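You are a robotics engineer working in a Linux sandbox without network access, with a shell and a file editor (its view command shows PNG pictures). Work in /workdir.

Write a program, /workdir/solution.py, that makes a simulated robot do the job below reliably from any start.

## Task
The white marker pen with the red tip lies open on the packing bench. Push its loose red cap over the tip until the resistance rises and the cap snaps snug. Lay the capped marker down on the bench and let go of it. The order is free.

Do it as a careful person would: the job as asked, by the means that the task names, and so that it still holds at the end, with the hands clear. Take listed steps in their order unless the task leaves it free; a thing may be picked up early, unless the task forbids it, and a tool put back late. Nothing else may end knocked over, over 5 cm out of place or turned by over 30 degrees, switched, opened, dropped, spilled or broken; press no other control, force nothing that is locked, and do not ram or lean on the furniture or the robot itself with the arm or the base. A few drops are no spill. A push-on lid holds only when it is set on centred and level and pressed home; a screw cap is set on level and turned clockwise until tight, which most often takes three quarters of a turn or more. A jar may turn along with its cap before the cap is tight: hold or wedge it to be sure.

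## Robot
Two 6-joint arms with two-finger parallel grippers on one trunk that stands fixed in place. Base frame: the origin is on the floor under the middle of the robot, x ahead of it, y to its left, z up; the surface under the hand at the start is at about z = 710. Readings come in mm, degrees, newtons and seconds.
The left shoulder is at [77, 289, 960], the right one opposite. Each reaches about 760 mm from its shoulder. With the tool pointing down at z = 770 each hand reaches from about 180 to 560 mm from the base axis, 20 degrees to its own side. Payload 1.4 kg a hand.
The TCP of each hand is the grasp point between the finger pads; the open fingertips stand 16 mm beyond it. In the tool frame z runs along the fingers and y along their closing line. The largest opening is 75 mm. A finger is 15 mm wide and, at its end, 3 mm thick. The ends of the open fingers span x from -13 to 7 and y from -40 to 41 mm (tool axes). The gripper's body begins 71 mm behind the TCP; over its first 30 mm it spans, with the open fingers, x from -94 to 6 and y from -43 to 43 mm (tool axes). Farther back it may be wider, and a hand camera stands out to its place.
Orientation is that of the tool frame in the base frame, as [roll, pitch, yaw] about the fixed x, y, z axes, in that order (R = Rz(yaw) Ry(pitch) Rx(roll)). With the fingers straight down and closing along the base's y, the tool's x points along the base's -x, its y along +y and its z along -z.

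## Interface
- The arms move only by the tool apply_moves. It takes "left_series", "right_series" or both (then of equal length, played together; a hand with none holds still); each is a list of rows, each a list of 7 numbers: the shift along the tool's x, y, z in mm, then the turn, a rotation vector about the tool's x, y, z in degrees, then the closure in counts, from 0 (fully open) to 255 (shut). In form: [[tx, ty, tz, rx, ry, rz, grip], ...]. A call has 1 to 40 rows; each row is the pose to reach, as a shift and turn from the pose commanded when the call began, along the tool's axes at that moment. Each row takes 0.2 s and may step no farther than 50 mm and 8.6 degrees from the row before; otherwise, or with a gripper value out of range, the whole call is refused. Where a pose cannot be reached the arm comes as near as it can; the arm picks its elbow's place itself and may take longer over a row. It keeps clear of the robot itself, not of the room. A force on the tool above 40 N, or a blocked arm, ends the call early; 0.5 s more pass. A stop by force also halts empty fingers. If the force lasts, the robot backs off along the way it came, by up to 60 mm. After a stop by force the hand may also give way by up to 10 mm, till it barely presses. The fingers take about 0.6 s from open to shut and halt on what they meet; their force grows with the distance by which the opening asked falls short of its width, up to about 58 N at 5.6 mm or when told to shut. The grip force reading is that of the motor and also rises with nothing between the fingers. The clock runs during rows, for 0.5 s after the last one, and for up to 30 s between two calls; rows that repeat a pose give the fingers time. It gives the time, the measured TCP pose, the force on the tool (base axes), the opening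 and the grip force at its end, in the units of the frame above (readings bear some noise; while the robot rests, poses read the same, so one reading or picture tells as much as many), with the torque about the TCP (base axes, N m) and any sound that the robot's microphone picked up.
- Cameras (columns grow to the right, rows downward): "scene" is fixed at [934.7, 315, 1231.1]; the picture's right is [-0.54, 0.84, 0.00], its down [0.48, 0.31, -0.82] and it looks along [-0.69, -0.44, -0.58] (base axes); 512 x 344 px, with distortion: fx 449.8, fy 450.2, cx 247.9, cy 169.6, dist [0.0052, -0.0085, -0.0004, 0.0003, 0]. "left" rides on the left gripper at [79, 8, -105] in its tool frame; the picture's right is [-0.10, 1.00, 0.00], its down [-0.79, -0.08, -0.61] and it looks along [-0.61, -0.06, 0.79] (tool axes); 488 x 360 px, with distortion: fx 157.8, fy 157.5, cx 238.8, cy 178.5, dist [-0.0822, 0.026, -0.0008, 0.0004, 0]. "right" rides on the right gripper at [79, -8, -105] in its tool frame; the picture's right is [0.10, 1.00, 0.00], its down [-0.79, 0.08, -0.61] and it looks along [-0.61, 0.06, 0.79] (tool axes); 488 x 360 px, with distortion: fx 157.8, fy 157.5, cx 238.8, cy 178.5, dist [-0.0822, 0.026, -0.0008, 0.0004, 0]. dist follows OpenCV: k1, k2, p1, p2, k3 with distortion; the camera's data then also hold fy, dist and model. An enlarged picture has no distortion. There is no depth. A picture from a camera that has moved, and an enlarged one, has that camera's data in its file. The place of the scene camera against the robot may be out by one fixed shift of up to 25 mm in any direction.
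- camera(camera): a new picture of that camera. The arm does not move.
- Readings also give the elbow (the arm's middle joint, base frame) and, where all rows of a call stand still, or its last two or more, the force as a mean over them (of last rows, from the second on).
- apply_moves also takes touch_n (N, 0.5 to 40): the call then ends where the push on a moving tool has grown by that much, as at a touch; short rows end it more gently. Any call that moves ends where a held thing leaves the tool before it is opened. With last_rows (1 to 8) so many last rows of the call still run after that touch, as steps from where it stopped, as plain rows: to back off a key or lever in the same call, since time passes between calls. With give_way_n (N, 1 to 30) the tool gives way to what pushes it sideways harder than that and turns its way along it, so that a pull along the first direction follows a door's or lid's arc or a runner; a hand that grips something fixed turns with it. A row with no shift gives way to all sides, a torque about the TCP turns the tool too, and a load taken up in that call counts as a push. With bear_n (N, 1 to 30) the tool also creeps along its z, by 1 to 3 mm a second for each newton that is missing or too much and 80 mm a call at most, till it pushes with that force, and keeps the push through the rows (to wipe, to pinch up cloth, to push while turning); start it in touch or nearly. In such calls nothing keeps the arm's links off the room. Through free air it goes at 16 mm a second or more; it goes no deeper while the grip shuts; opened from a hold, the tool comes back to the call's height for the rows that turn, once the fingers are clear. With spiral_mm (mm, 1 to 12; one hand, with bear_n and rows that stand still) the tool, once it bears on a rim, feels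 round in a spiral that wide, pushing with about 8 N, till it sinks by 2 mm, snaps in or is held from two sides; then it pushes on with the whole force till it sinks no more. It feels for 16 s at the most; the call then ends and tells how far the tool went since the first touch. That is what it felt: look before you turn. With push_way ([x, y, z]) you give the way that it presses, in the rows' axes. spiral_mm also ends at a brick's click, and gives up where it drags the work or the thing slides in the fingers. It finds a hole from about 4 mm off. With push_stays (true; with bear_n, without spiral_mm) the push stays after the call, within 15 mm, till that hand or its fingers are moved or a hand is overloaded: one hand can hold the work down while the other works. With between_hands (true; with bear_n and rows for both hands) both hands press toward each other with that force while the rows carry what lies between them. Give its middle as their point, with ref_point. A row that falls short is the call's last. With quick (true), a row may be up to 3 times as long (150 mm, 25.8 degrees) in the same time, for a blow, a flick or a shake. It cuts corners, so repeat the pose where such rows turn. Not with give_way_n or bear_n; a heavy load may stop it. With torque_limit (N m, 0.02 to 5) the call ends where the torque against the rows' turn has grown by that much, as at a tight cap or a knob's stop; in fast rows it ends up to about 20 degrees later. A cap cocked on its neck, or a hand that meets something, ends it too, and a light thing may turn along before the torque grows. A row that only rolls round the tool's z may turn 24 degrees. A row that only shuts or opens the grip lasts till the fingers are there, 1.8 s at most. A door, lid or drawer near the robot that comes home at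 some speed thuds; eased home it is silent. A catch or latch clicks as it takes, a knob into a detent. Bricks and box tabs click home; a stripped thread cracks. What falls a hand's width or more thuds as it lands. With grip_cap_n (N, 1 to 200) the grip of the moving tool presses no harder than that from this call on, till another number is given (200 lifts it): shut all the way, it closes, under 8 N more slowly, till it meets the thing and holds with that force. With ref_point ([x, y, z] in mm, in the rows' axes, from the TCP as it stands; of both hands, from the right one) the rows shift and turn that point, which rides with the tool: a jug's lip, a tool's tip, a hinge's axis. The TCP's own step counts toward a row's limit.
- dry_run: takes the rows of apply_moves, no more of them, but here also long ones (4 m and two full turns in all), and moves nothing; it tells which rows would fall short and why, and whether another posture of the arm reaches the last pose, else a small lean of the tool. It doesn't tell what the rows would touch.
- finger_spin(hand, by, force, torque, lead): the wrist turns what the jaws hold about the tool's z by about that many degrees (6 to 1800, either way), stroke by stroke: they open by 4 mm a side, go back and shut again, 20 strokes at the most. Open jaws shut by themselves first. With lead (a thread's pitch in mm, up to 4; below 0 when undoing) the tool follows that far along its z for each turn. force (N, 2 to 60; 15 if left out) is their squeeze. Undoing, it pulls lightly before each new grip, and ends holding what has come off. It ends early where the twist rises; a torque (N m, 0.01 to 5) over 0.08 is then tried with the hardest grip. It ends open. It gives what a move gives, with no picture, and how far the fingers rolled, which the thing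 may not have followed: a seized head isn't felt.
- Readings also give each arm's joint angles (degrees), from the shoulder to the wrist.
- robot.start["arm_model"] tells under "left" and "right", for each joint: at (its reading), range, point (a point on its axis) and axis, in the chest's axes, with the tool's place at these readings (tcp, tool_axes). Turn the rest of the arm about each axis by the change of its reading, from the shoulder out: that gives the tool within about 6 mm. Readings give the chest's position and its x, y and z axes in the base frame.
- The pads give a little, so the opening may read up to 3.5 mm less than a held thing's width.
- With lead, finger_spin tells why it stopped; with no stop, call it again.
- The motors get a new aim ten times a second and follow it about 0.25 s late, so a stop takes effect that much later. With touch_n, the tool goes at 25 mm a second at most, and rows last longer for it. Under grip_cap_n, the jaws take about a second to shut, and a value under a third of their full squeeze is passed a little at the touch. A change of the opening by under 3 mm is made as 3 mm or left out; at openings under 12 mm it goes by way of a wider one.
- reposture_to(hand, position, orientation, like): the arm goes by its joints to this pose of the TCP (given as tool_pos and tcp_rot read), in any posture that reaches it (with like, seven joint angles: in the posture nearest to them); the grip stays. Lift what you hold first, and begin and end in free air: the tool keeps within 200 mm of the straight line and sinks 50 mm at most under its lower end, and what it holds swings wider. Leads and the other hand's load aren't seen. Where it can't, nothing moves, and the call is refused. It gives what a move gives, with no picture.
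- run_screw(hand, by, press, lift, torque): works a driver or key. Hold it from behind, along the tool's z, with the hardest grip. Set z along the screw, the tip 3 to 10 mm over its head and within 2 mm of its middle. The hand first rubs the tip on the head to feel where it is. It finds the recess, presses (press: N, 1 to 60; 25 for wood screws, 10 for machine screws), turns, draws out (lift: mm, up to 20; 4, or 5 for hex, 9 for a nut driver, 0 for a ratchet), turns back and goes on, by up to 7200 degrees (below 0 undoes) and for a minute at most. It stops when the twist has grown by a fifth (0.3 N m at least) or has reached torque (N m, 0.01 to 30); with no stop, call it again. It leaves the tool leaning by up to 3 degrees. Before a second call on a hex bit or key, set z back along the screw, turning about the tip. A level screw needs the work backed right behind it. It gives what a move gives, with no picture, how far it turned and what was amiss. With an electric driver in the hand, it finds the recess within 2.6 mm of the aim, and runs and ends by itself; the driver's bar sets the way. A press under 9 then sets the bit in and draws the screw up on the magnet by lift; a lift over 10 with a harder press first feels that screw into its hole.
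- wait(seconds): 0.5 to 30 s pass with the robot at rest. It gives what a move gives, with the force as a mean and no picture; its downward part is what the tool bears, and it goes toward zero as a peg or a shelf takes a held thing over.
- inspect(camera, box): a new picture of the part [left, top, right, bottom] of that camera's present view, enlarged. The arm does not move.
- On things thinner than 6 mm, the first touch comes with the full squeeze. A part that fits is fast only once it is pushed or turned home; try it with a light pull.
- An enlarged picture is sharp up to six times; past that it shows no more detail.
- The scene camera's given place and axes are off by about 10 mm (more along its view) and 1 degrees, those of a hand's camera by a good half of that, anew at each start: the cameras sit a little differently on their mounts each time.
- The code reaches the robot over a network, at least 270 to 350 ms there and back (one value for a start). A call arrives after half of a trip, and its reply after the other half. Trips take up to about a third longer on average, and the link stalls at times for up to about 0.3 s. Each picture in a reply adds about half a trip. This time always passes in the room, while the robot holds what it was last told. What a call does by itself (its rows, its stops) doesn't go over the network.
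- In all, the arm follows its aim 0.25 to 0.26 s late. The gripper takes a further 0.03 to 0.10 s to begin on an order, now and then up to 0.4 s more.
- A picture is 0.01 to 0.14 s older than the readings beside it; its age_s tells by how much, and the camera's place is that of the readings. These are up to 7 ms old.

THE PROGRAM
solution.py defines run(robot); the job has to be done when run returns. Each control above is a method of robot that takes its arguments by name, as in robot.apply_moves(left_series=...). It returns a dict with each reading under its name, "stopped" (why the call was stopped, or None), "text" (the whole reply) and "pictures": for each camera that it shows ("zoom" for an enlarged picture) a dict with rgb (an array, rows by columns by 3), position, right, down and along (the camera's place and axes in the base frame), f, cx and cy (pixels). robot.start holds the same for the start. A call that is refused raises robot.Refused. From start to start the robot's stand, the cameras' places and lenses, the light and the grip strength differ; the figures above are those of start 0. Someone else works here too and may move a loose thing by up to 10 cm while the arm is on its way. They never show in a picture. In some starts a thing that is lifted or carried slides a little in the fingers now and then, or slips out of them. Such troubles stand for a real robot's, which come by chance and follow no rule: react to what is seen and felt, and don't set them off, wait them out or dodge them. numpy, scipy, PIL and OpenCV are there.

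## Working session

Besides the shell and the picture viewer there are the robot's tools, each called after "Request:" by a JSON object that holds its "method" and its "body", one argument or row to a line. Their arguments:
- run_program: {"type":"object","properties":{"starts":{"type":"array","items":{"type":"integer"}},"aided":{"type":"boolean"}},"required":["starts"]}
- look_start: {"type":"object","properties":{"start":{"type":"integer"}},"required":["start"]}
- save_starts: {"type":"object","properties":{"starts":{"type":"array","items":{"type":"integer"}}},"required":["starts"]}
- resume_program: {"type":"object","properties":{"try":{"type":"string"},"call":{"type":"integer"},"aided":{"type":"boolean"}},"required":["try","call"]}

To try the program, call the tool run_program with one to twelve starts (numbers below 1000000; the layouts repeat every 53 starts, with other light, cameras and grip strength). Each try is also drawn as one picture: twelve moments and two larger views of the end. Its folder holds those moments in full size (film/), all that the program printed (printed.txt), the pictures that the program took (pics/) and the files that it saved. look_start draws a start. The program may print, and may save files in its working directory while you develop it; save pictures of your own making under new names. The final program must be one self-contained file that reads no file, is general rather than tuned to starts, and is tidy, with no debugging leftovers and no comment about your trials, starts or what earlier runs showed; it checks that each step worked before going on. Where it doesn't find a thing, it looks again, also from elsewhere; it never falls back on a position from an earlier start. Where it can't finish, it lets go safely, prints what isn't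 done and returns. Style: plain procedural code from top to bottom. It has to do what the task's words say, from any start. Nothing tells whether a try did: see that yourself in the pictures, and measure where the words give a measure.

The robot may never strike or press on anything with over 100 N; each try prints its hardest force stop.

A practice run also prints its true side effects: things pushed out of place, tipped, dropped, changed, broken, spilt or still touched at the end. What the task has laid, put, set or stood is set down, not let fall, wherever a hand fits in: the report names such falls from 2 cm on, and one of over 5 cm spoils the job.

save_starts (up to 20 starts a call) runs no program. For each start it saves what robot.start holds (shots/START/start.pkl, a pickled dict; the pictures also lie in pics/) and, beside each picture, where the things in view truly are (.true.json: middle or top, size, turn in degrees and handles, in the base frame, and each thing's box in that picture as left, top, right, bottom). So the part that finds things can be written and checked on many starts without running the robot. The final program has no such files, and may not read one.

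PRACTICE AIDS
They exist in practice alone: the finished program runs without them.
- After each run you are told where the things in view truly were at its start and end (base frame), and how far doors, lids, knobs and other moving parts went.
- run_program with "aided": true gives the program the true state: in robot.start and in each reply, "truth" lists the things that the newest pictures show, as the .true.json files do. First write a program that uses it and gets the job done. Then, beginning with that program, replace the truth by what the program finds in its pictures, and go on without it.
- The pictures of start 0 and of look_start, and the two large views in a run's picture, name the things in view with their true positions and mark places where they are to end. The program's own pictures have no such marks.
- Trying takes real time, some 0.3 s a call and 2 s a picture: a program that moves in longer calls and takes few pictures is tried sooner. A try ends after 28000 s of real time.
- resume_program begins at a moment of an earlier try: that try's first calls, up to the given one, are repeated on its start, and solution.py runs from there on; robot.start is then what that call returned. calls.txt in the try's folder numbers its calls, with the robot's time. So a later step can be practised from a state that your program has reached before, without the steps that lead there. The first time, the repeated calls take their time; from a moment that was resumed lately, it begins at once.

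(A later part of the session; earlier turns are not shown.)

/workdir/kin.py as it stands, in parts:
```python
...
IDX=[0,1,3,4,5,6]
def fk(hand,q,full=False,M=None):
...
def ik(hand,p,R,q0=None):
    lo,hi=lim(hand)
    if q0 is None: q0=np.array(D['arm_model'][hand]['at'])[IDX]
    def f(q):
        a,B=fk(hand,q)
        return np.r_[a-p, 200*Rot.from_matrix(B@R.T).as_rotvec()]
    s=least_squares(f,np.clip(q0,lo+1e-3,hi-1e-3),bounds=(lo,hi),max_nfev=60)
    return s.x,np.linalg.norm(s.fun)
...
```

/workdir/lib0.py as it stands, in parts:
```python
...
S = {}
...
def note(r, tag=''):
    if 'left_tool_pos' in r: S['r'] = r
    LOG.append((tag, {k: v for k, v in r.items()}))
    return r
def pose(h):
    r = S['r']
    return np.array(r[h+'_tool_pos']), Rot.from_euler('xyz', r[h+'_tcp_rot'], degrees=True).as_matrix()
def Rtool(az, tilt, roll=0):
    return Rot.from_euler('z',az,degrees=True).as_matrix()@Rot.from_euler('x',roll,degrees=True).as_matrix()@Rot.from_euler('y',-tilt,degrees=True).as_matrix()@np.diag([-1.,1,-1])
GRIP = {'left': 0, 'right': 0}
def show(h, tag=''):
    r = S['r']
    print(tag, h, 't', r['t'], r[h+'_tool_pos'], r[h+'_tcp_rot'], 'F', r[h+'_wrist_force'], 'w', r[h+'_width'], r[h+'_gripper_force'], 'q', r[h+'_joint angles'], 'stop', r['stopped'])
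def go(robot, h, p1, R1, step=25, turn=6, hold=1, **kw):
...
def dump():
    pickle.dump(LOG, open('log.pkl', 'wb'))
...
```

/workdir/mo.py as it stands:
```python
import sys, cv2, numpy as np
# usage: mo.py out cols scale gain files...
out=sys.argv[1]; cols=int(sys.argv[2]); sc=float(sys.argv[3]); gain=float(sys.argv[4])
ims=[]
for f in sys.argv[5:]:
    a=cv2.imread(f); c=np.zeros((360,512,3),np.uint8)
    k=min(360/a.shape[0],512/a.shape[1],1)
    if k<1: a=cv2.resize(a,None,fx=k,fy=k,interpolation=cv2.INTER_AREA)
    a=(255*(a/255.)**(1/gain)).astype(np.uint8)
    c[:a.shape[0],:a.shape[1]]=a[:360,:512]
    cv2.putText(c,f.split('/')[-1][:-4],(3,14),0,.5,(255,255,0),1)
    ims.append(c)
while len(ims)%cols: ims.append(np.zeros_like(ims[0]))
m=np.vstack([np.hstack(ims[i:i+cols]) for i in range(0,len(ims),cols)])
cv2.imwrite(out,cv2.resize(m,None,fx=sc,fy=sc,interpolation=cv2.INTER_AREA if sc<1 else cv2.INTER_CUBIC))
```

Request:
{"method": "run_program", "body": {
  "starts": [15],
  "aided": true
}}

```text
start 15: the program ran to its end; ended at 24 s after 23 calls; force stops 0; side effects: none; picture: runs/004_start15/film.png
truly, at the start (base frame, mm): marker pen middle [651.0, -10.0, 719.0], turned 180.0 degrees; packing bench top [890.0, -105.0, 710.0], turned 180.0 degrees; marker cap middle [490.0, 29.0, 733.0], turned 180.0 degrees; paper strip middle [433.0, -315.0, 711.0], its own corners [[438.0, -296.0, 710.0], [423.0, -333.0, 710.0], [428.0, -335.0, 710.0], [443.0, -298.0, 710.0]], 100% lying open; fragile label middle [315.0, -401.0, 713.0], turned -169.0 degrees; small carton middle [453.0, -424.0, 755.0], turned -180.0 degrees; fragile label middle [225.0, -419.0, 713.0], turned -169.0 degrees; sheet end middle [359.0, -422.0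, 712.0], turned to 0.0 degrees (shut -120.0, open 120.0); label sheet middle [276.0, -439.0, 712.0], turned -169.0 degrees; label sheet middle [271.0, -438.0, 712.0], turned -176.0 degrees; sheet end middle [186.0, -444.0, 712.0], turned to 0.0 degrees (shut -120.0, open 120.0); label sheet middle [274.0, -469.0, 711.0], turned -2.0 degrees; sheet end middle [193.0, -456.0, 712.0], turned to 0.0 degrees (shut -120.0, open 120.0); label sheet middle [284.0, -474.0, 710.0], turned -1.0 degrees; fragile label middle [227.0, -471.0, 712.0], turned -176.0 degrees; sheet end middle [359.0, -472.0, 711.0], turned to 0.0 degrees (shut -120.0, open 120.0)
truly, at the end (base frame, mm): marker pen middle [651.0, -10.0, 719.0], turned 180.0 degrees; packing bench top [890.0, -105.0, 710.0], turned 180.0 degrees; marker cap middle [490.0, 29.0, 733.0], turned 180.0 degrees; paper strip middle [433.0, -315.0, 711.0], its own corners [[438.0, -296.0, 710.0], [423.0, -333.0, 710.0], [428.0, -335.0, 710.0], [443.0, -298.0, 710.0]], 100% lying open; packing carton right flap middle [930.0, -180.0, 866.0], turned to 5.0 degrees (shut -90.0, open 60.0); fragile label middle [315.0, -401.0, 713.0], turned -169.0 degrees; small carton middle [453.0, -424.0, 755.0], turned -180.0 degrees; fragile label middle [225.0, -419.0, 713.0], turned -169.0 degrees; sheet end middle [359.0, -422.0, 712.0], turned to 0.0 degrees (shut -120.0, open 120.0); packing carton front flap middle [1015.0, -120.0, 870.0], turned to 6.0 degrees (shut -90.0, open 60.0); label sheet middle [276.0, -439.0, 712.0], turned -169.0 degrees; label sheet middle [271.0, -438.0, 712.0], turned -176.0 degrees; packing carton middle [1015.0, -180.0, 773.0], turned 180.0 degrees; sheet end middle [186.0, -444.0, 712.0], turned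 to 0.0 degrees (shut -120.0, open 120.0); label sheet middle [274.0, -469.0, 711.0], turned -2.0 degrees; sheet end middle [193.0, -456.0, 712.0], turned to 0.0 degrees (shut -120.0, open 120.0)
truly, parts that move: sheet end turns from -120 (shut) to 120 (open) degrees: 0 at the start, 0 to 0 on the way, 0 at the end; sheet end turns from -120 (shut) to 120 (open) degrees: 0 at the start, 0 to 0 on the way, 0 at the end; sheet end turns from -120 (shut) to 120 (open) degrees: 0 at the start, 0 to 0 on the way, 0 at the end; sheet end turns from -120 (shut) to 120 (open) degrees: 0 at the start, 0 to 0 on the way, 0 at the end; packing carton right flap turns from -90 (shut) to 60 (open) degrees: 5 at the start, 5 to 5 on the way, 5 at the end; packing carton front flap turns from -90 (shut) to 60 (open) degrees: 6 at the start, 6 to 6 on the way, 6 at the end
go left t 5.3 [471.9, 98.4, 796.3] [154.1, 9.5, 86.0] F [-0.3, 0.1, 2.9] w 75.0 0.1 q [32.5, 35.0, 0.0, 108.0, 9.9, 94.5, -60.4] stop None
   err [ 1.9 -1.6  6.3] [-0.5 -0.5  0.4]
go left t 6.6 [469.9, 99.9, 789.8] [154.6, 8.9, 85.6] F [-0.2, 0.2, 1.3] w 75.0 0.1 q [32.5, 35.8, 0.0, 108.1, 9.6, 94.5, -60.9] stop None
   err [-0.1 -0.1 -0.2] [ 0.1 -0.1 -0.1]
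grip left t 11.1 [469.7, 99.9, 789.6] [154.7, 8.8, 85.5] F [-0.5, 0.3, 0.9] w 31.0 0.0 q [32.5, 35.8, 0.0, 108.2, 9.6, 94.5, -61.1] stop None
grip left t 14.2 [469.6, 99.8, 789.4] [154.7, 8.8, 85.5] F [-1.3, 0.7, 0.5] w 0.0 39.3 q [32.5, 35.8, 0.0, 108.2, 9.7, 94.5, -61.1] stop None
grip left t 16.7 [470.0, 99.8, 789.3] [154.7, 8.9, 85.4] F [-1.0, 0.5, 1.0] w 74.9 0.1 q [32.5, 35.9, 0.0, 108.2, 9.5, 94.4, -61.1] stop None
go left t 19.6 [651.8, 5.1, 772.4] [154.0, 35.1, 94.1] F [-15.4, 7.1, 2.5] w 74.9 0.0 q [25.9, 76.3, 0.0, 38.1, 24.6, 76.8, -46.7] stop None
   err [0.8 0.1 3.4] [ 0.3 -1.  -0.2]
go left t 20.8 [650.5, 4.8, 766.9] [155.3, 35.1, 95.1] F [-8.7, 4.0, 1.2] w 74.9 0.0 q [25.9, 77.9, 0.0, 35.6, 26.3, 76.6, -46.1] stop None
   err [-0.5 -0.2 -2.1] [0.2 0.1 0. ]
```

```bash
cd /workdir; P=runs/004_start15/pics; ls $P/*.png; python3 mo.py m.png 3 1 1.4 $(ls $P/*.png | grep -v 000_ | head -9); python3 mo.py m2.png 3 1 1.4 $(ls $P/*.png | grep -v 000_ | tail -n +10)
```

```text
runs/004_start15/pics/000_left.png
runs/004_start15/pics/000_right.png
runs/004_start15/pics/000_scene.png
runs/004_start15/pics/001_zoom.png
runs/004_start15/pics/002_zoom.png
runs/004_start15/pics/006_scene.png
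runs/004_start15/pics/007_zoom.png
runs/004_start15/pics/008_zoom.png
runs/004_start15/pics/009_left.png
runs/004_start15/pics/010_zoom.png
runs/004_start15/pics/012_zoom.png
runs/004_start15/pics/013_zoom.png
runs/004_start15/pics/016_zoom.png
runs/004_start15/pics/021_left.png
runs/004_start15/pics/022_zoom.png
runs/004_start15/pics/023_scene.png
runs/004_start15/pics/024_zoom.png
runs/004_start15/pics/025_right.png
runs/004_start15/pics/026_zoom.png
```

View /workdir/m.png

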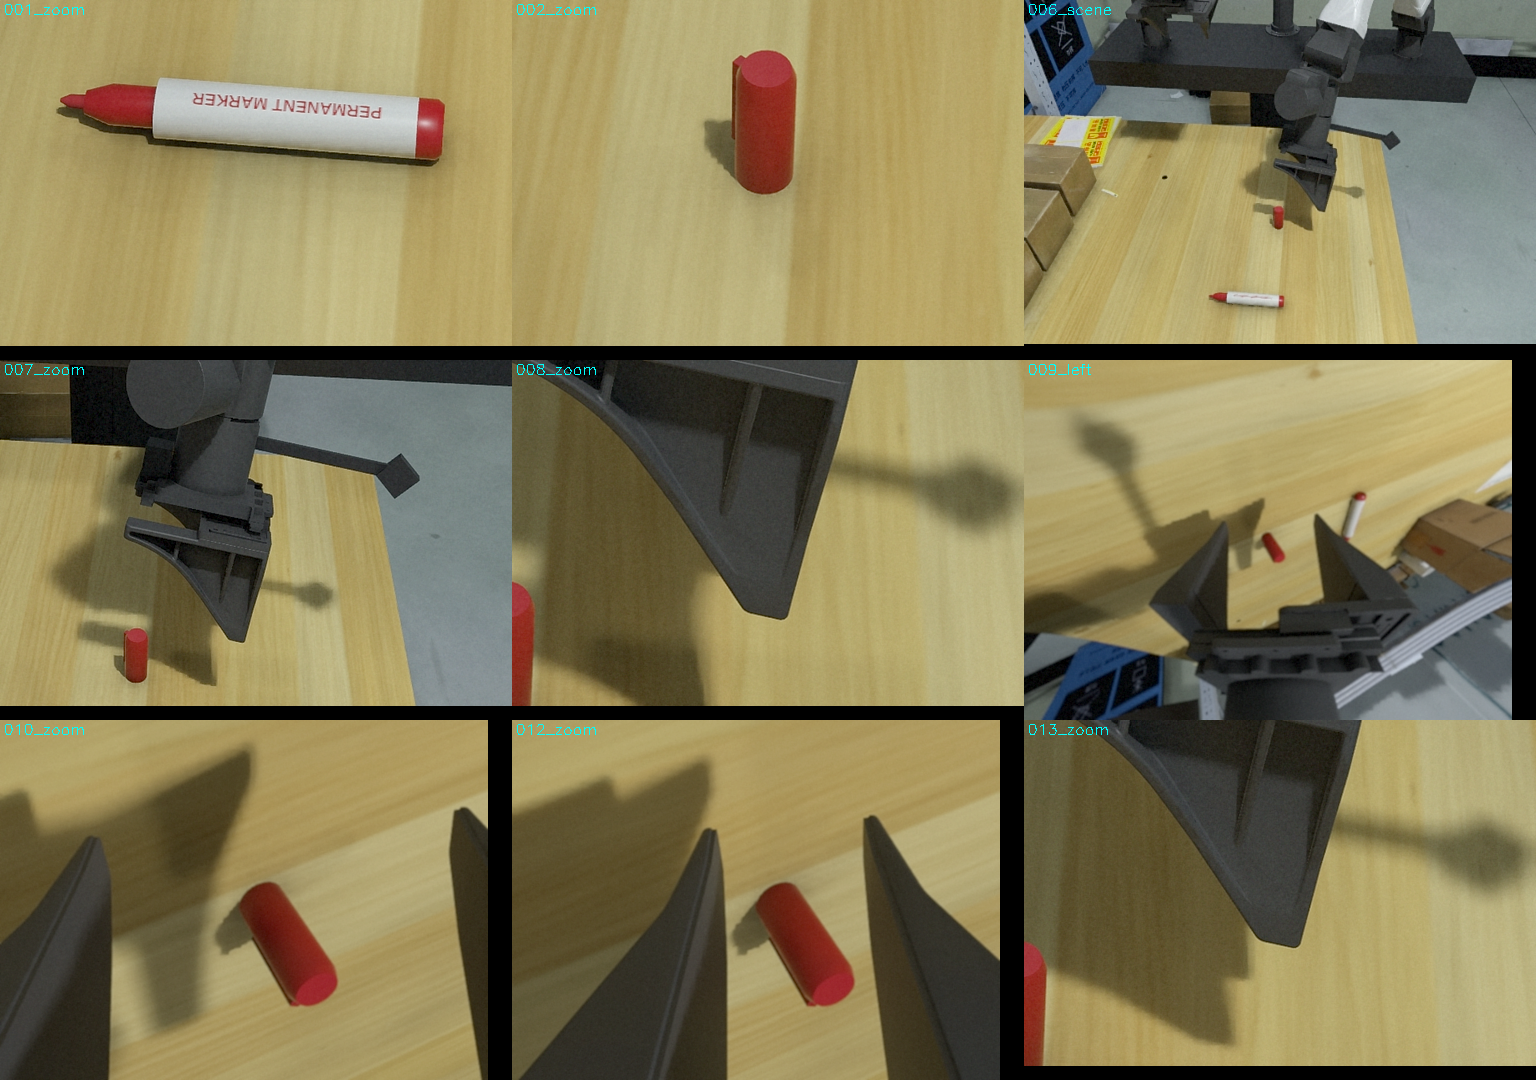

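View /workdir/m2.png

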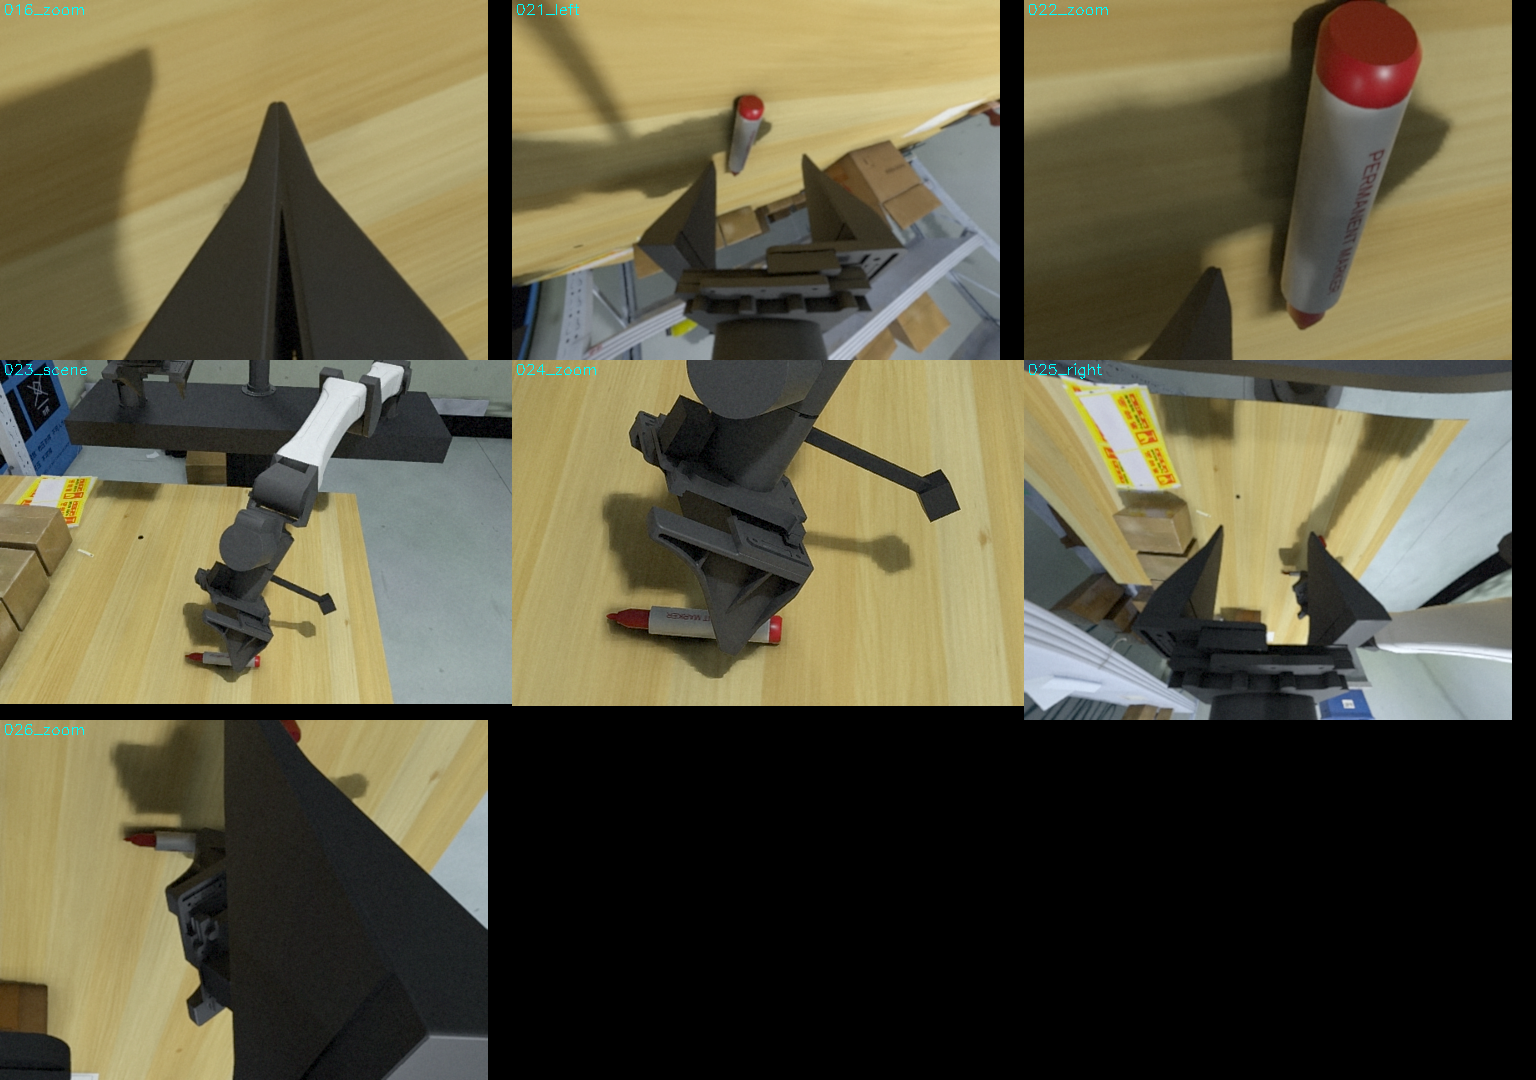

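```bash
cd /workdir; cat > e3.py <<'E'
def step(robot, h, d, n=2, **kw):
    p0, R0 = pose(h)
    e = R0.T@np.array(d, float)
    rows = [[*map(float, e*(i+1)/n), 0,0,0, GRIP[h]] for i in range(n)]
    r = note(robot.apply_moves(**{h+'_series': rows+[rows[-1]]*2}, **kw), 'step')
    show(h, str(d)); print('    T', r[h+'_ft_torque'])
def run(robot):
    r = note(robot.start)
    R = Rtool(-20, 35); P = np.array([500, 160, 750.])
    GRIP['left'] = 230
    go(robot, 'left', P, R); go(robot, 'left', P, R)
    for i in range(14):
        step(robot, 'left', [0,0,-5])
        if S['r']['left_wrist_force'][2] > 24: break
    for j in range(i+1):
        step(robot, 'left', [0,0,5])
    for d in ([1,0,0], [0,1,0], [0,0,1]):
        for s in (1, -1):
            for i in range(6):
                step(robot, 'left', np.array(d)*s*1.5, 1)
    dump()
E
cat lib0.py e3.py > solution.py
```

```text
(no output)
```

Request:
{"method": "run_program", "body": {
  "starts": [1]
}}

```text
start 1: the program ran to its end; ended at 93 s after 60 calls; force stops 0; side effects: none; picture: runs/005_start1/film.png
truly, at the start (base frame, mm): marker pen middle [601.0, 40.0, 719.0], turned 180.0 degrees; packing bench top [840.0, -55.0, 710.0], turned 180.0 degrees; marker cap middle [440.0, 79.0, 733.0], turned 180.0 degrees; paper strip middle [383.0, -265.0, 711.0], its own corners [[388.0, -246.0, 710.0], [373.0, -283.0, 710.0], [378.0, -285.0, 710.0], [393.0, -248.0, 710.0]], 100% lying open; small carton middle [403.0, -374.0, 755.0], turned -180.0 degrees; fragile label middle [265.0, -351.0, 713.0], turned -169.0 degrees; sheet end middle [309.0, -372.0, 712.0], turned to 0.0 degrees (shut -120.0, open 120.0); sheet end middle [306.0, -382.0, 712.0], turned to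 0.0 degrees (shut -120.0, open 120.0); label sheet middle [226.0, -389.0, 712.0], turned -169.0 degrees; fragile label middle [175.0, -369.0, 713.0], turned -169.0 degrees; label sheet middle [221.0, -388.0, 712.0], turned -176.0 degrees; small carton middle [522.0, -370.0, 755.0], turned 179.0 degrees; fragile label middle [268.0, -414.0, 712.0], turned -176.0 degrees; sheet end middle [309.0, -422.0, 711.0], turned to 0.0 degrees (shut -120.0, open 120.0); sheet end middle [319.0, -426.0, 710.0], turned to -0.0 degrees (shut -120.0, open 120.0); label sheet middle [224.0, -419.0, 711.0], turned -2.0 degrees
truly, at the end (base frame, mm): marker pen middle [601.0, 40.0, 719.0], turned 180.0 degrees; packing bench top [840.0, -55.0, 710.0], turned 180.0 degrees; marker cap middle [440.0, 79.0, 733.0], turned 180.0 degrees; paper strip middle [383.0, -265.0, 711.0], its own corners [[388.0, -246.0, 710.0], [373.0, -283.0, 710.0], [378.0, -285.0, 710.0], [393.0, -248.0, 710.0]], 100% lying open; small carton middle [403.0, -374.0, 755.0], turned -180.0 degrees; fragile label middle [265.0, -351.0, 713.0], turned -169.0 degrees; sheet end middle [309.0, -372.0, 712.0], turned to 0.0 degrees (shut -120.0, open 120.0); sheet end middle [306.0, -382.0, 712.0], turned to 0.0 degrees (shut -120.0, open 120.0); label sheet middle [226.0, -389.0, 712.0], turned -169.0 degrees; fragile label middle [175.0, -369.0, 713.0], turned -169.0 degrees; label sheet middle [221.0, -388.0, 712.0], turned -176.0 degrees; small carton middle [522.0, -370.0, 755.0], turned 179.0 degrees; fragile label middle [268.0, -414.0, 712.0], turned -176.0 degrees; sheet end middle [309.0, -422.0, 711.0], turned to 0.0 degrees (shut -120.0, open 120.0); sheet end middle [319.0, -426.0, 710.0], turned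 to -0.0 degrees (shut -120.0, open 120.0); label sheet middle [224.0, -419.0, 711.0], turned -2.0 degrees
truly, parts that move: sheet end turns from -120 (shut) to 120 (open) degrees: 0 at the start, 0 to 0 on the way, 0 at the end; sheet end turns from -120 (shut) to 120 (open) degrees: 0 at the start, 0 to 0 on the way, 0 at the end; sheet end turns from -120 (shut) to 120 (open) degrees: 0 at the start, 0 to 0 on the way, 0 at the end; sheet end turns from -120 (shut) to 120 (open) degrees: -0 at the start, -0 to -0 on the way, -0 at the end
 34.6, 159.6] F [0.4, 0.0, -1.5] w 7.5 0.1 q [16.8, 41.6, 0.0, 111.5, -7.6, 87.8, -3.0] stop None
    T [-0.01, 0.01, -0.05]
[ 0.  -1.5  0. ] left t 75.5 [498.5, 161.4, 743.4] [-179.8, 34.6, 159.5] F [-0.6, 1.4, -0.7] w 7.5 0.1 q [17.0, 41.6, 0.0, 111.4, -7.6, 87.9, -2.9] stop None
    T [-0.02, -0.02, 0.02]
[0.  0.  1.5] left t 76.9 [498.4, 160.5, 743.6] [-179.8, 34.6, 159.4] F [-0.1, 0.6, -3.2] w 7.5 0.0 q [17.2, 41.6, 0.0, 111.4, -7.6, 87.9, -2.8] stop None
    T [-0.02, -0.08, -0.06]
[0.  0.  1.5] left t 78.4 [498.9, 160.3, 744.1] [-179.8, 34.6, 159.4] F [0.2, 0.3, -3.4] w 7.5 0.0 q [17.2, 41.6, 0.0, 111.3, -7.4, 87.9, -2.8] stop None
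    T [0.0, -0.05, -0.05]
[0.  0.  1.5] left t 79.8 [499.6, 159.9, 746.5] [-179.8, 34.9, 159.4] F [1.5, 0.3, -2.9] w 7.5 0.1 q [17.2, 41.2, 0.0, 111.3, -7.3, 87.9, -2.8] stop None
    T [0.0, -0.05, -0.05]
[0.  0.  1.5] left t 81.2 [499.5, 160.1, 747.5] [-179.8, 34.8, 159.4] F [0.8, 1.2, -1.5] w 7.5 0.0 q [17.2, 41.1, 0.0, 111.3, -7.0, 87.9, -2.8] stop None
    T [-0.03, -0.05, -0.04]
[0.  0.  1.5] left t 82.7 [498.6, 160.1, 748.9] [-179.8, 34.5, 159.4] F [-0.1, 0.2, -3.0] w 7.5 0.1 q [17.2, 40.7, 0.0, 111.2, -6.4, 87.9, -2.8] stop None
    T [-0.03, -0.05, -0.01]
[0.  0.  1.5] left t 84.1 [498.7, 160.0, 750.8] [-179.8, 34.6, 159.4] F [0.2, 0.2, -2.7] w 7.5 0.1 q [17.2, 40.5, 0.0, 111.2, -6.3, 87.9, -2.8] stop None
    T [-0.02, -0.08, -0.09]
[ 0.   0.  -1.5] left t 85.5 [498.8, 160.0, 750.7] [-179.8, 34.6, 159.4] F [-0.1, 0.4, -1.9] w 7.5 0.1 q [17.2, 40.5, 0.0, 111.2, -6.3, 87.9, -2.8] stop None
    T [-0.02, 0.0, -0.04]
[ 0.   0.  -1.5] left t 87.0 [498.8, 159.9, 750.6] [-179.8, 34.6, 159.4] F [-0.8, 0.9, -1.3] w 7.5 0.0 q [17.2, 40.5, 0.0, 111.2, -6.3, 87.9, -2.8] stop None
    T [-0.02, 0.06, -0.05]
[ 0.   0.  -1.5] left t 88.4 [499.0, 159.8, 750.7] [-179.8, 34.7, 159.4] F [-0.7, 0.9, 0.1] w 7.5 0.1 q [17.2, 40.5, 0.0, 111.2, -6.3, 87.9, -2.8] stop None
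    T [-0.01, 0.03, -0.07]
[ 0.   0.  -1.5] left t 89.8 [500.0, 159.3, 750.9] [-179.8, 34.9, 159.4] F [-2.4, 1.2, 0.9] w 7.5 0.1 q [17.2, 40.5, 0.0, 111.2, -6.6, 87.9, -2.8] stop None
    T [0.0, 0.04, -0.04]
[ 0.   0.  -1.5] left t 91.2 [500.3, 159.4, 750.9] [-179.8, 35.0, 159.4] F [-2.7, 1.7, 1.0] w 7.5 0.1 q [17.2, 40.6, 0.0, 111.2, -6.6, 87.9, -2.8] stop None
    T [0.01, 0.07, 0.0]
[ 0.   0.  -1.5] left t 92.7 [501.4, 159.9, 751.1] [-179.8, 35.2, 159.4] F [-2.7, 0.8, 1.3] w 7.5 0.0 q [17.1, 40.7, 0.0, 111.2, -7.0, 87.9, -2.8] stop None
    T [-0.02, 0.07, -0.02]
```

```bash
cd /workdir; grep -v '^    T' runs/005_start1/printed.txt | cut -c1-190 | sed 's/stop None//; s/ w 7.5 0.[01]//'
```

```text
go left t 3.7 [497.2, 161.5, 751.6] [180.0, 34.5, 160.3] F [-4.8, 0.9, 1.8] q [17.3, 40.1, 0.0, 111.7, -6.3, 88.6, -2.0] 
   err [-2.8  1.5  1.6] [0.2 0.5 0.3]
go left t 5.0 [502.0, 159.3, 750.5] [-179.9, 35.3, 159.9] F [-1.1, 0.1, 1.0] q [17.2, 40.8, 0.0, 111.1, -7.2, 88.2, -2.3] 
   err [ 2.  -0.7  0.5] [-0.2 -0.3 -0.2]
[0, 0, -5] left t 6.6 [502.2, 159.1, 746.4] [-179.9, 35.4, 159.9] F [-2.9, 0.1, 1.0] q [17.3, 41.5, 0.0, 111.1, -7.9, 88.3, -2.3] 
[0, 0, -5] left t 8.2 [502.3, 158.7, 741.9] [-179.9, 35.4, 159.9] F [-2.6, 0.1, 1.3] q [17.3, 42.3, 0.0, 111.1, -8.7, 88.3, -2.3] 
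[0, 0, -5] left t 9.8 [502.8, 158.8, 736.6] [-179.9, 35.5, 159.9] F [-1.5, 0.5, 2.1] q [17.3, 43.2, 0.0, 111.1, -9.7, 88.3, -2.3] 
[0, 0, -5] left t 11.5 [502.7, 158.6, 733.0] [-179.9, 35.5, 159.9] F [-2.6, -0.2, 3.3] q [17.3, 43.8, 0.0, 111.1, -10.3, 88.3, -2.3] 
[0, 0, -5] left t 13.1 [502.6, 158.9, 729.6] [-179.9, 35.5, 159.9] F [-3.7, -0.1, 4.2] q [17.3, 44.4, 0.0, 111.1, -11.0, 88.3, -2.3] 
[0, 0, -5] left t 14.7 [502.6, 159.1, 729.2] [-179.9, 35.5, 159.9] F [-4.5, 1.1, 9.1] q [17.3, 44.5, 0.0, 111.1, -11.0, 88.3, -2.3] 
[0, 0, -5] left t 16.4 [502.8, 158.8, 728.8] [-179.9, 35.5, 159.9] F [-8.2, 2.1, 10.5] q [17.3, 44.5, 0.0, 111.0, -11.1, 88.3, -2.3] 
[0, 0, -5] left t 18.0 [502.8, 158.9, 728.3] [-179.9, 35.5, 159.9] F [-10.3, 2.6, 15.6] q [17.3, 44.6, 0.0, 111.0, -11.1, 88.3, -2.3] 
[0, 0, -5] left t 19.6 [502.8, 158.9, 727.8] [-179.9, 35.5, 159.9] F [-13.0, 3.8, 18.4] q [17.3, 44.7, 0.0, 111.0, -11.1, 88.3, -2.3] 
[0, 0, -5] left t 21.3 [502.7, 158.9, 727.3] [-179.9, 35.5, 159.9] F [-14.4, 3.4, 22.9] q [17.3, 44.8, 0.0, 111.0, -11.2, 88.3, -2.3] 
[0, 0, -5] left t 22.9 [502.8, 158.6, 726.8] [-179.9, 35.2, 159.8] F [-18.1, 6.3, 26.2] q [17.3, 44.9, 0.0, 110.7, -10.8, 88.3, -2.3] 
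[0, 0, 5] left t 24.6 [502.9, 158.8, 727.2] [-179.9, 35.2, 159.9] F [-15.0, 4.5, 23.7] q [17.3, 44.9, 0.0, 110.7, -10.7, 88.3, -2.3] 
[0, 0, 5] left t 26.2 [502.8, 158.8, 727.6] [-179.9, 35.2, 159.9] F [-12.5, 3.3, 19.0] q [17.3, 44.8, 0.0, 110.6, -10.6, 88.3, -2.3] 
[0, 0, 5] left t 27.9 [502.7, 158.4, 728.1] [-179.9, 35.2, 159.8] F [-9.0, 2.7, 15.9] q [17.3, 44.7, 0.0, 110.6, -10.4, 88.3, -2.3] 
[0, 0, 5] left t 29.5 [502.7, 158.1, 728.4] [-179.9, 35.2, 159.8] F [-5.0, 1.9, 12.3] q [17.4, 44.7, 0.0, 110.6, -10.4, 88.3, -2.3] 
[0, 0, 5] left t 31.1 [502.7, 158.0, 728.9] [-179.9, 35.2, 159.8] F [-3.5, 0.7, 8.5] q [17.4, 44.6, 0.0, 110.6, -10.3, 88.3, -2.3] 
[0, 0, 5] left t 32.8 [503.0, 158.7, 729.4] [-179.9, 35.2, 159.9] F [-1.5, -0.7, 5.1] q [17.3, 44.5, 0.0, 110.6, -10.3, 88.2, -2.3] 
[0, 0, 5] left t 34.4 [503.0, 158.7, 729.8] [-179.9, 35.2, 159.9] F [0.1, -0.8, 1.7] q [17.3, 44.4, 0.0, 110.6, -10.2, 88.2, -2.3] 
[0, 0, 5] left t 36.1 [503.2, 158.4, 730.3] [-179.9, 35.2, 159.8] F [2.1, -0.6, -2.2] q [17.3, 44.4, 0.0, 110.6, -10.2, 88.2, -2.3] 
[0, 0, 5] left t 37.7 [502.8, 158.7, 732.5] [-179.9, 35.1, 159.9] F [1.6, -1.3, -3.3] q [17.3, 44.0, 0.0, 110.6, -9.7, 88.2, -2.3] 
[0, 0, 5] left t 39.3 [502.8, 158.8, 738.5] [-179.9, 35.3, 159.9] F [2.3, -1.8, -2.7] q [17.3, 42.9, 0.0, 110.8, -8.9, 88.2, -2.3] 
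[0, 0, 5] left t 41.0 [502.4, 158.7, 742.1] [-179.9, 35.2, 159.8] F [3.0, -1.0, -2.3] q [17.3, 42.3, 0.0, 110.8, -8.2, 88.2, -2.3] 
[1.5 0.  0. ] left t 42.4 [501.2, 159.7, 741.6] [-179.8, 34.8, 159.9] F [0.0, -0.7, -1.4] q [17.2, 42.3, 0.0, 110.8, -7.8, 88.2, -2.4] 
[1.5 0.  0. ] left t 43.9 [501.6, 159.8, 742.0] [-179.8, 34.7, 159.9] F [-0.4, 0.0, -1.6] q [17.2, 42.3, 0.0, 110.6, -7.6, 88.2, -2.4] 
[1.5 0.  0. ] left t 45.3 [504.1, 159.2, 743.9] [-179.9, 35.0, 159.9] F [-2.1, 0.3, -1.4] q [17.2, 42.3, 0.0, 110.1, -7.4, 88.2, -2.4] 
[1.5 0.  0. ] left t 46.8 [505.5, 158.4, 744.9] [-179.9, 35.1, 159.8] F [-1.7, -1.0, -0.8] q [17.2, 42.3, 0.0, 109.8, -7.2, 88.2, -2.4] 
[1.5 0.  0. ] left t 48.2 [507.3, 158.2, 746.5] [-179.9, 35.2, 159.9] F [-1.7, -0.3, 0.3] w 7.5 0.2 q [17.2, 42.3, 0.0, 109.4, -6.8, 88.2, -2.4] 
[1.5 0.  0. ] left t 49.7 [511.3, 157.1, 749.5] [-179.9, 35.6, 159.8] F [-4.1, 0.4, 1.5] q [17.1, 42.3, 0.0, 108.6, -6.5, 88.2, -2.5] 
[-1.5  0.   0. ] left t 51.1 [511.3, 157.0, 749.6] [-179.9, 35.7, 159.8] F [0.9, -0.2, 0.6] q [17.1, 42.3, 0.0, 108.6, -6.5, 88.2, -2.5] 
[-1.5  0.   0. ] left t 52.5 [509.4, 157.7, 748.3] [-179.9, 35.4, 159.8] F [2.8, -0.9, -0.6] q [17.1, 42.3, 0.0, 108.9, -6.5, 88.2, -2.5] 
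[-1.5  0.   0. ] left t 54.0 [506.2, 158.3, 746.0] [-179.9, 34.9, 159.8] F [2.3, -0.4, -0.8] q [17.2, 42.3, 0.0, 109.4, -6.6, 88.2, -2.5] 
[-1.5  0.   0. ] left t 55.4 [505.0, 158.7, 744.9] [-179.9, 34.8, 159.8] F [3.2, -1.0, -1.4] q [17.2, 42.2, 0.0, 109.7, -6.7, 88.2, -2.5] 
[-1.5  0.   0. ] left t 56.9 [503.5, 158.8, 744.3] [-179.9, 34.7, 159.7] F [2.9, -1.6, -2.7] q [17.2, 42.2, 0.0, 109.9, -6.7, 88.2, -2.5] 
[-1.5  0.   0. ] left t 58.3 [502.0, 158.8, 743.6] [-179.9, 34.6, 159.7] F [2.9, -1.6, -2.0] q [17.3, 42.1, 0.0, 110.2, -6.9, 88.2, -2.5] 
[0.  1.5 0. ] left t 59.7 [501.3, 160.4, 743.4] [-179.9, 34.6, 159.8] F [3.6, -0.9, -1.9] q [17.1, 42.1, 0.0, 110.5, -7.1, 88.2, -2.5] 
[0.  1.5 0. ] left t 61.1 [500.9, 161.5, 742.7] [-179.9, 34.6, 159.8] F [2.6, -1.3, -1.9] q [17.0, 42.1, 0.0, 110.7, -7.3, 88.0, -2.6] 
[0.  1.5 0. ] left t 62.6 [499.8, 162.1, 742.9] [-179.9, 34.5, 159.8] F [4.2, -1.9, -1.7] q [17.0, 41.8, 0.0, 111.1, -7.4, 88.0, -2.7] 
[0.  1.5 0. ] left t 64.0 [500.7, 164.1, 743.3] [-179.9, 34.6, 159.9] F [3.3, -1.2, -1.8] q [16.7, 41.8, 0.0, 111.1, -7.4, 87.9, -2.9] 
[0.  1.5 0. ] left t 65.5 [500.6, 165.2, 744.3] [-179.9, 34.6, 159.9] F [2.5, -2.9, -2.8] q [16.5, 41.6, 0.0, 111.2, -7.4, 87.8, -3.0] 
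[0.  1.5 0. ] left t 66.9 [499.2, 166.3, 743.0] [-179.9, 34.5, 159.9] F [3.4, -2.8, -2.4] q [16.4, 41.6, 0.0, 111.5, -7.6, 87.8, -3.1] 
[ 0.  -1.5  0. ] left t 68.3 [499.2, 166.4, 743.0] [-179.9, 34.5, 159.9] F [1.6, -0.6, -1.8] q [16.4, 41.6, 0.0, 111.5, -7.6, 87.8, -3.1] 
[ 0.  -1.5  0. ] left t 69.8 [499.2, 166.0, 743.1] [-179.9, 34.6, 159.9] F [1.6, -0.7, -1.6] q [16.4, 41.6, 0.0, 111.5, -7.6, 87.8, -3.0] 
[ 0.  -1.5  0. ] left t 71.2 [499.3, 165.0, 743.1] [-179.9, 34.6, 159.8] F [0.5, -0.6, -1.0] q [16.6, 41.6, 0.0, 111.5, -7.6, 87.8, -3.0] 
[ 0.  -1.5  0. ] left t 72.6 [499.1, 164.0, 743.2] [-179.9, 34.6, 159.7] F [2.0, 0.4, -1.9] q [16.7, 41.6, 0.0, 111.5, -7.6, 87.8, -3.0] 
[ 0.  -1.5  0. ] left t 74.0 [499.0, 163.5, 743.3] [-179.9, 34.6, 159.6] F [0.4, 0.0, -1.5] q [16.8, 41.6, 0.0, 111.5, -7.6, 87.8, -3.0] 
[ 0.  -1.5  0. ] left t 75.5 [498.5, 161.4, 743.4] [-179.8, 34.6, 159.5] F [-0.6, 1.4, -0.7] q [17.0, 41.6, 0.0, 111.4, -7.6, 87.9, -2.9] 
[0.  0.  1.5] left t 76.9 [498.4, 160.5, 743.6] [-179.8, 34.6, 159.4] F [-0.1, 0.6, -3.2] q [17.2, 41.6, 0.0, 111.4, -7.6, 87.9, -2.8] 
[0.  0.  1.5] left t 78.4 [498.9, 160.3, 744.1] [-179.8, 34.6, 159.4] F [0.2, 0.3, -3.4] q [17.2, 41.6, 0.0, 111.3, -7.4, 87.9, -2.8] 
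[0.  0.  1.5] left t 79.8 [499.6, 159.9, 746.5] [-179.8, 34.9, 159.4] F [1.5, 0.3, -2.9] q [17.2, 41.2, 0.0, 111.3, -7.3, 87.9, -2.8] 
[0.  0.  1.5] left t 81.2 [499.5, 160.1, 747.5] [-179.8, 34.8, 159.4] F [0.8, 1.2, -1.5] q [17.2, 41.1, 0.0, 111.3, -7.0, 87.9, -2.8] 
[0.  0.  1.5] left t 82.7 [498.6, 160.1, 748.9] [-179.8, 34.5, 159.4] F [-0.1, 0.2, -3.0] q [17.2, 40.7, 0.0, 111.2, -6.4, 87.9, -2.8] 
[0.  0.  1.5] left t 84.1 [498.7, 160.0, 750.8] [-179.8, 34.6, 159.4] F [0.2, 0.2, -2.7] q [17.2, 40.5, 0.0, 111.2, -6.3, 87.9, -2.8] 
[ 0.   0.  -1.5] left t 85.5 [498.8, 160.0, 750.7] [-179.8, 34.6, 159.4] F [-0.1, 0.4, -1.9] q [17.2, 40.5, 0.0, 111.2, -6.3, 87.9, -2.8] 
[ 0.   0.  -1.5] left t 87.0 [498.8, 159.9, 750.6] [-179.8, 34.6, 159.4] F [-0.8, 0.9, -1.3] q [17.2, 40.5, 0.0, 111.2, -6.3, 87.9, -2.8] 
[ 0.   0.  -1.5] left t 88.4 [499.0, 159.8, 750.7] [-179.8, 34.7, 159.4] F [-0.7, 0.9, 0.1] q [17.2, 40.5, 0.0, 111.2, -6.3, 87.9, -2.8] 
[ 0.   0.  -1.5] left t 89.8 [500.0, 159.3, 750.9] [-179.8, 34.9, 159.4] F [-2.4, 1.2, 0.9] q [17.2, 40.5, 0.0, 111.2, -6.6, 87.9, -2.8] 
[ 0.   0.  -1.5] left t 91.2 [500.3, 159.4, 750.9] [-179.8, 35.0, 159.4] F [-2.7, 1.7, 1.0] q [17.2, 40.6, 0.0, 111.2, -6.6, 87.9, -2.8] 
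[ 0.   0.  -1.5] left t 92.7 [501.4, 159.9, 751.1] [-179.8, 35.2, 159.4] F [-2.7, 0.8, 1.3] q [17.1, 40.7, 0.0, 111.2, -7.0, 87.9, -2.8] 
```

```bash
cd /workdir; cat > an3.py <<'E'
from kin import *
np.set_printoptions(precision=2,suppress=True,linewidth=160)
L=pickle.load(open('runs/005_start1/log.pkl','rb'))
def jac(h,q):
    p,R=fk(h,q); J=np.zeros((6,6))
    for i in range(6):
        d=np.array(q,float); d[i]+=.01
        a,B=fk(h,d); J[:3,i]=(a-p)/1000/np.radians(.01); J[3:,i]=Rot.from_matrix(B@R.T).as_rotvec()/np.radians(.01)
    return J
def pose(r): return np.array(r['left_tool_pos']),Rot.from_euler('xyz',r['left_tcp_rot'],degrees=True).as_matrix()
p0,R0=pose(L[2][1])
for k,(tag,r) in enumerate(L[2:25]):
    n=k if k<=11 else 22-k
    q=np.array(r['left_joint angles'])[IDX]
    qc,e=ik('left',p0+[0,0,-5*n],R0,q)
    tau=jac('left',q).T@np.r_[r['left_wrist_force'],r['left_ft_torque']]
    print(n,'dq',q-qc,'tau',tau)
E
python3 an3.py
```

```text
0 dq [-0.06 -0.05  0.05 -0.04 -0.07  0.01] tau [ 0.04 -0.14  0.25  0.22 -0.01  0.07]
1 dq [ 0.04 -0.17  0.01  0.12  0.03  0.01] tau [ 0.32  0.2   0.93  0.56 -0.11  0.07]
2 dq [ 0.04 -0.2  -0.01  0.17  0.03  0.01] tau [ 0.28  0.03  0.75  0.48 -0.08  0.06]
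3 dq [ 0.04 -0.14 -0.01  0.01  0.03  0.01] tau [-0.06 -0.55  0.13  0.16  0.05  0.03]
4 dq [ 0.04 -0.39  0.02  0.24  0.03  0.01] tau [ 0.41 -0.87  0.19  0.24 -0.15  0.09]
5 dq [ 0.04 -0.65  0.06  0.35  0.03  0.01] tau [ 0.5  -1.04  0.4   0.36 -0.16  0.11]
6 dq [ 0.04 -1.42  0.13  1.15  0.03  0.01] tau [ 0.08 -2.87 -0.31  0.19 -0.01  0.06]
7 dq [ 0.04 -2.3   0.12  1.84  0.03  0.01] tau [ 0.18 -2.73  0.81  0.77 -0.03  0.04]
8 dq [ 0.04 -3.09  0.23  2.62  0.03  0.01] tau [ 0.23 -4.41  0.47  0.8  -0.03  0.05]
9 dq [ 0.04 -3.88  0.36  3.38  0.03  0.01] tau [ 0.08 -4.96  0.99  1.17  0.    0.05]
10 dq [ 0.04 -4.69  0.52  4.03  0.03  0.01] tau [ 0.43 -6.65  0.37  0.99 -0.1   0.09]
11 dq [ 0.04 -5.5   0.39  5.17  0.03  0.01] tau [-0.25 -7.01  1.45  1.74  0.1  -0.02]
10 dq [ 0.04 -4.59  0.22  4.53  0.03  0.01] tau [ 0.06 -6.7   0.64  1.23  0.    0.05]
9 dq [ 0.04 -3.78 -0.04  3.88  0.03  0.01] tau [ 0.2  -5.37  0.59  1.01 -0.02  0.09]
8 dq [ 0.04 -2.99 -0.17  3.32  0.03  0.01] tau [ 0.01 -4.87 -0.15  0.48  0.06  0.02]
7 dq [ 0.14 -2.1  -0.28  2.54  0.03  0.01] tau [-0.19 -4.08 -0.8   0.08  0.11  0.01]
6 dq [ 0.14 -1.32 -0.37  1.85  0.03  0.01] tau [ 0.12 -2.87 -0.63  0.01 -0.01  0.05]
5 dq [ 0.04 -0.55 -0.44  1.05 -0.07  0.01] tau [ 0.47 -1.93 -0.76 -0.2  -0.11  0.05]
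4 dq [ 0.04  0.21 -0.48  0.34 -0.07  0.01] tau [ 0.29 -0.74 -0.49 -0.16 -0.11  0.09]
3 dq [ 0.04  1.06 -0.51 -0.49 -0.07  0.01] tau [-0.08  0.47 -0.35 -0.26  0.06  0.03]
2 dq [ 0.04  1.5  -0.51 -0.83 -0.07  0.01] tau [ 0.36  1.03  0.06 -0.09 -0.11  0.01]
1 dq [ 0.04  1.23 -0.29 -0.88 -0.07  0.01] tau [ 0.41  0.53 -0.48 -0.4  -0.11  0.07]
0 dq [ 0.04  1.45 -0.25 -1.04 -0.07  0.01] tau [ 0.02  0.28 -0.75 -0.52  0.04 -0.03]
```

```bash
cd /workdir; cat > tips0.py <<'E'
import pickle, numpy as np, cv2
ims=[]
for s in range(12):
    d=pickle.load(open(f'shots/{s}/start.pkl','rb'))
    for h in ['left','right']:
        c=d['pictures'][h]
        a=c['rgb'][130:200,170:310,::-1]
        ims.append(cv2.resize(a,None,fx=2.5,fy=2.5,interpolation=cv2.INTER_CUBIC))
        if s<6: print(s,h,c['f'],c['cx'],c['cy'],c['rgb'].shape,c['dist'])
cv2.imwrite('m.png',np.vstack([np.hstack(ims[i*4:i*4+4]) for i in range(6)]))
from scipy.spatial.transform import Rotation as Rot
for s in range(4):
    d=pickle.load(open(f'shots/{s}/start.pkl','rb'))
    for h in ['left','right']:
        c=d['pictures'][h]; R=Rot.from_euler('xyz',d[h+'_tcp_rot'],degrees=True).as_matrix()
        print(h,(R.T@(c['position']-d[h+'_tool_pos'])).round(1),(R.T@c['along']).round(3),(R.T@c['right']).round(3))
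E
python3 tips0.py
python3 - <<'E'
import cv2
a=cv2.imread('/workdir/runs/004_start15/pics/001_zoom.png')[60:180,40:470]
b=cv2.imread('/workdir/runs/004_start15/pics/002_zoom.png')[35:205,190:320]
import numpy as np
A=cv2.resize(a,None,fx=3.4,fy=3.4,interpolation=cv2.INTER_CUBIC);B=cv2.resize(b,None,fx=4,fy=4,interpolation=cv2.INTER_CUBIC)
c=cv2.resize(cv2.imread('/workdir/runs/003_start0/pics/008_zoom.png')[100:360,200:380]*2,None,fx=2.6,fy=2.6)
m=np.zeros((A.shape[0]+B.shape[0],A.shape[1],3),np.uint8);m[:A.shape[0]]=A;m[A.shape[0]:,:B.shape[1]]=B;m[A.shape[0]:A.shape[0]+c.shape[0],600:600+c.shape[1]]=c
cv2.imwrite('/workdir/m2.png',m)
E
```

```text
0 left 157.8 238.8 178.5 (360, 488, 3) [-0.0822  0.026  -0.0008  0.0004  0.    ]
0 right 157.8 238.8 178.5 (360, 488, 3) [-0.0822  0.026  -0.0008  0.0004  0.    ]
1 left 157.8 238.8 178.5 (360, 488, 3) [-0.0822  0.026  -0.0008  0.0004  0.    ]
1 right 157.8 238.8 178.5 (360, 488, 3) [-0.0822  0.026  -0.0008  0.0004  0.    ]
2 left 157.8 238.8 178.5 (360, 488, 3) [-0.0822  0.026  -0.0008  0.0004  0.    ]
2 right 157.8 238.8 178.5 (360, 488, 3) [-0.0822  0.026  -0.0008  0.0004  0.    ]
3 left 157.8 238.8 178.5 (360, 488, 3) [-0.0822  0.026  -0.0008  0.0004  0.    ]
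3 right 157.8 238.8 178.5 (360, 488, 3) [-0.0822  0.026  -0.0008  0.0004  0.    ]
4 left 157.8 238.8 178.5 (360, 488, 3) [-0.0822  0.026  -0.0008  0.0004  0.    ]
4 right 157.8 238.8 178.5 (360, 488, 3) [-0.0822  0.026  -0.0008  0.0004  0.    ]
5 left 157.8 238.8 178.5 (360, 488, 3) [-0.0822  0.026  -0.0008  0.0004  0.    ]
5 right 157.8 238.8 178.5 (360, 488, 3) [-0.0822  0.026  -0.0008  0.0004  0.    ]
left [  79.3    8.2 -105.6] [-0.609 -0.059  0.791] [-0.098  0.995 -0.002]
right [  80.4   -8.6 -104.2] [-0.609  0.059  0.791] [0.097 0.995 0.   ]
left [  79.5    7.6 -105.4] [-0.609 -0.06   0.791] [-0.098  0.995  0.   ]
right [  78.3   -8.4 -104.7] [-0.609  0.059  0.791] [0.096 0.995 0.   ]
left [  79.7    7.7 -105.1] [-0.609 -0.06   0.791] [-0.097  0.995  0.001]
right [  79.    -9.4 -104.2] [-0.609  0.059  0.791] [0.098 0.995 0.001]
left [  79.4    7.7 -105.3] [-0.609 -0.061  0.791] [-0.097  0.995  0.001]
right [  78.5   -8.8 -104.5] [-0.608  0.059  0.791] [0.097 0.995 0.001]
```

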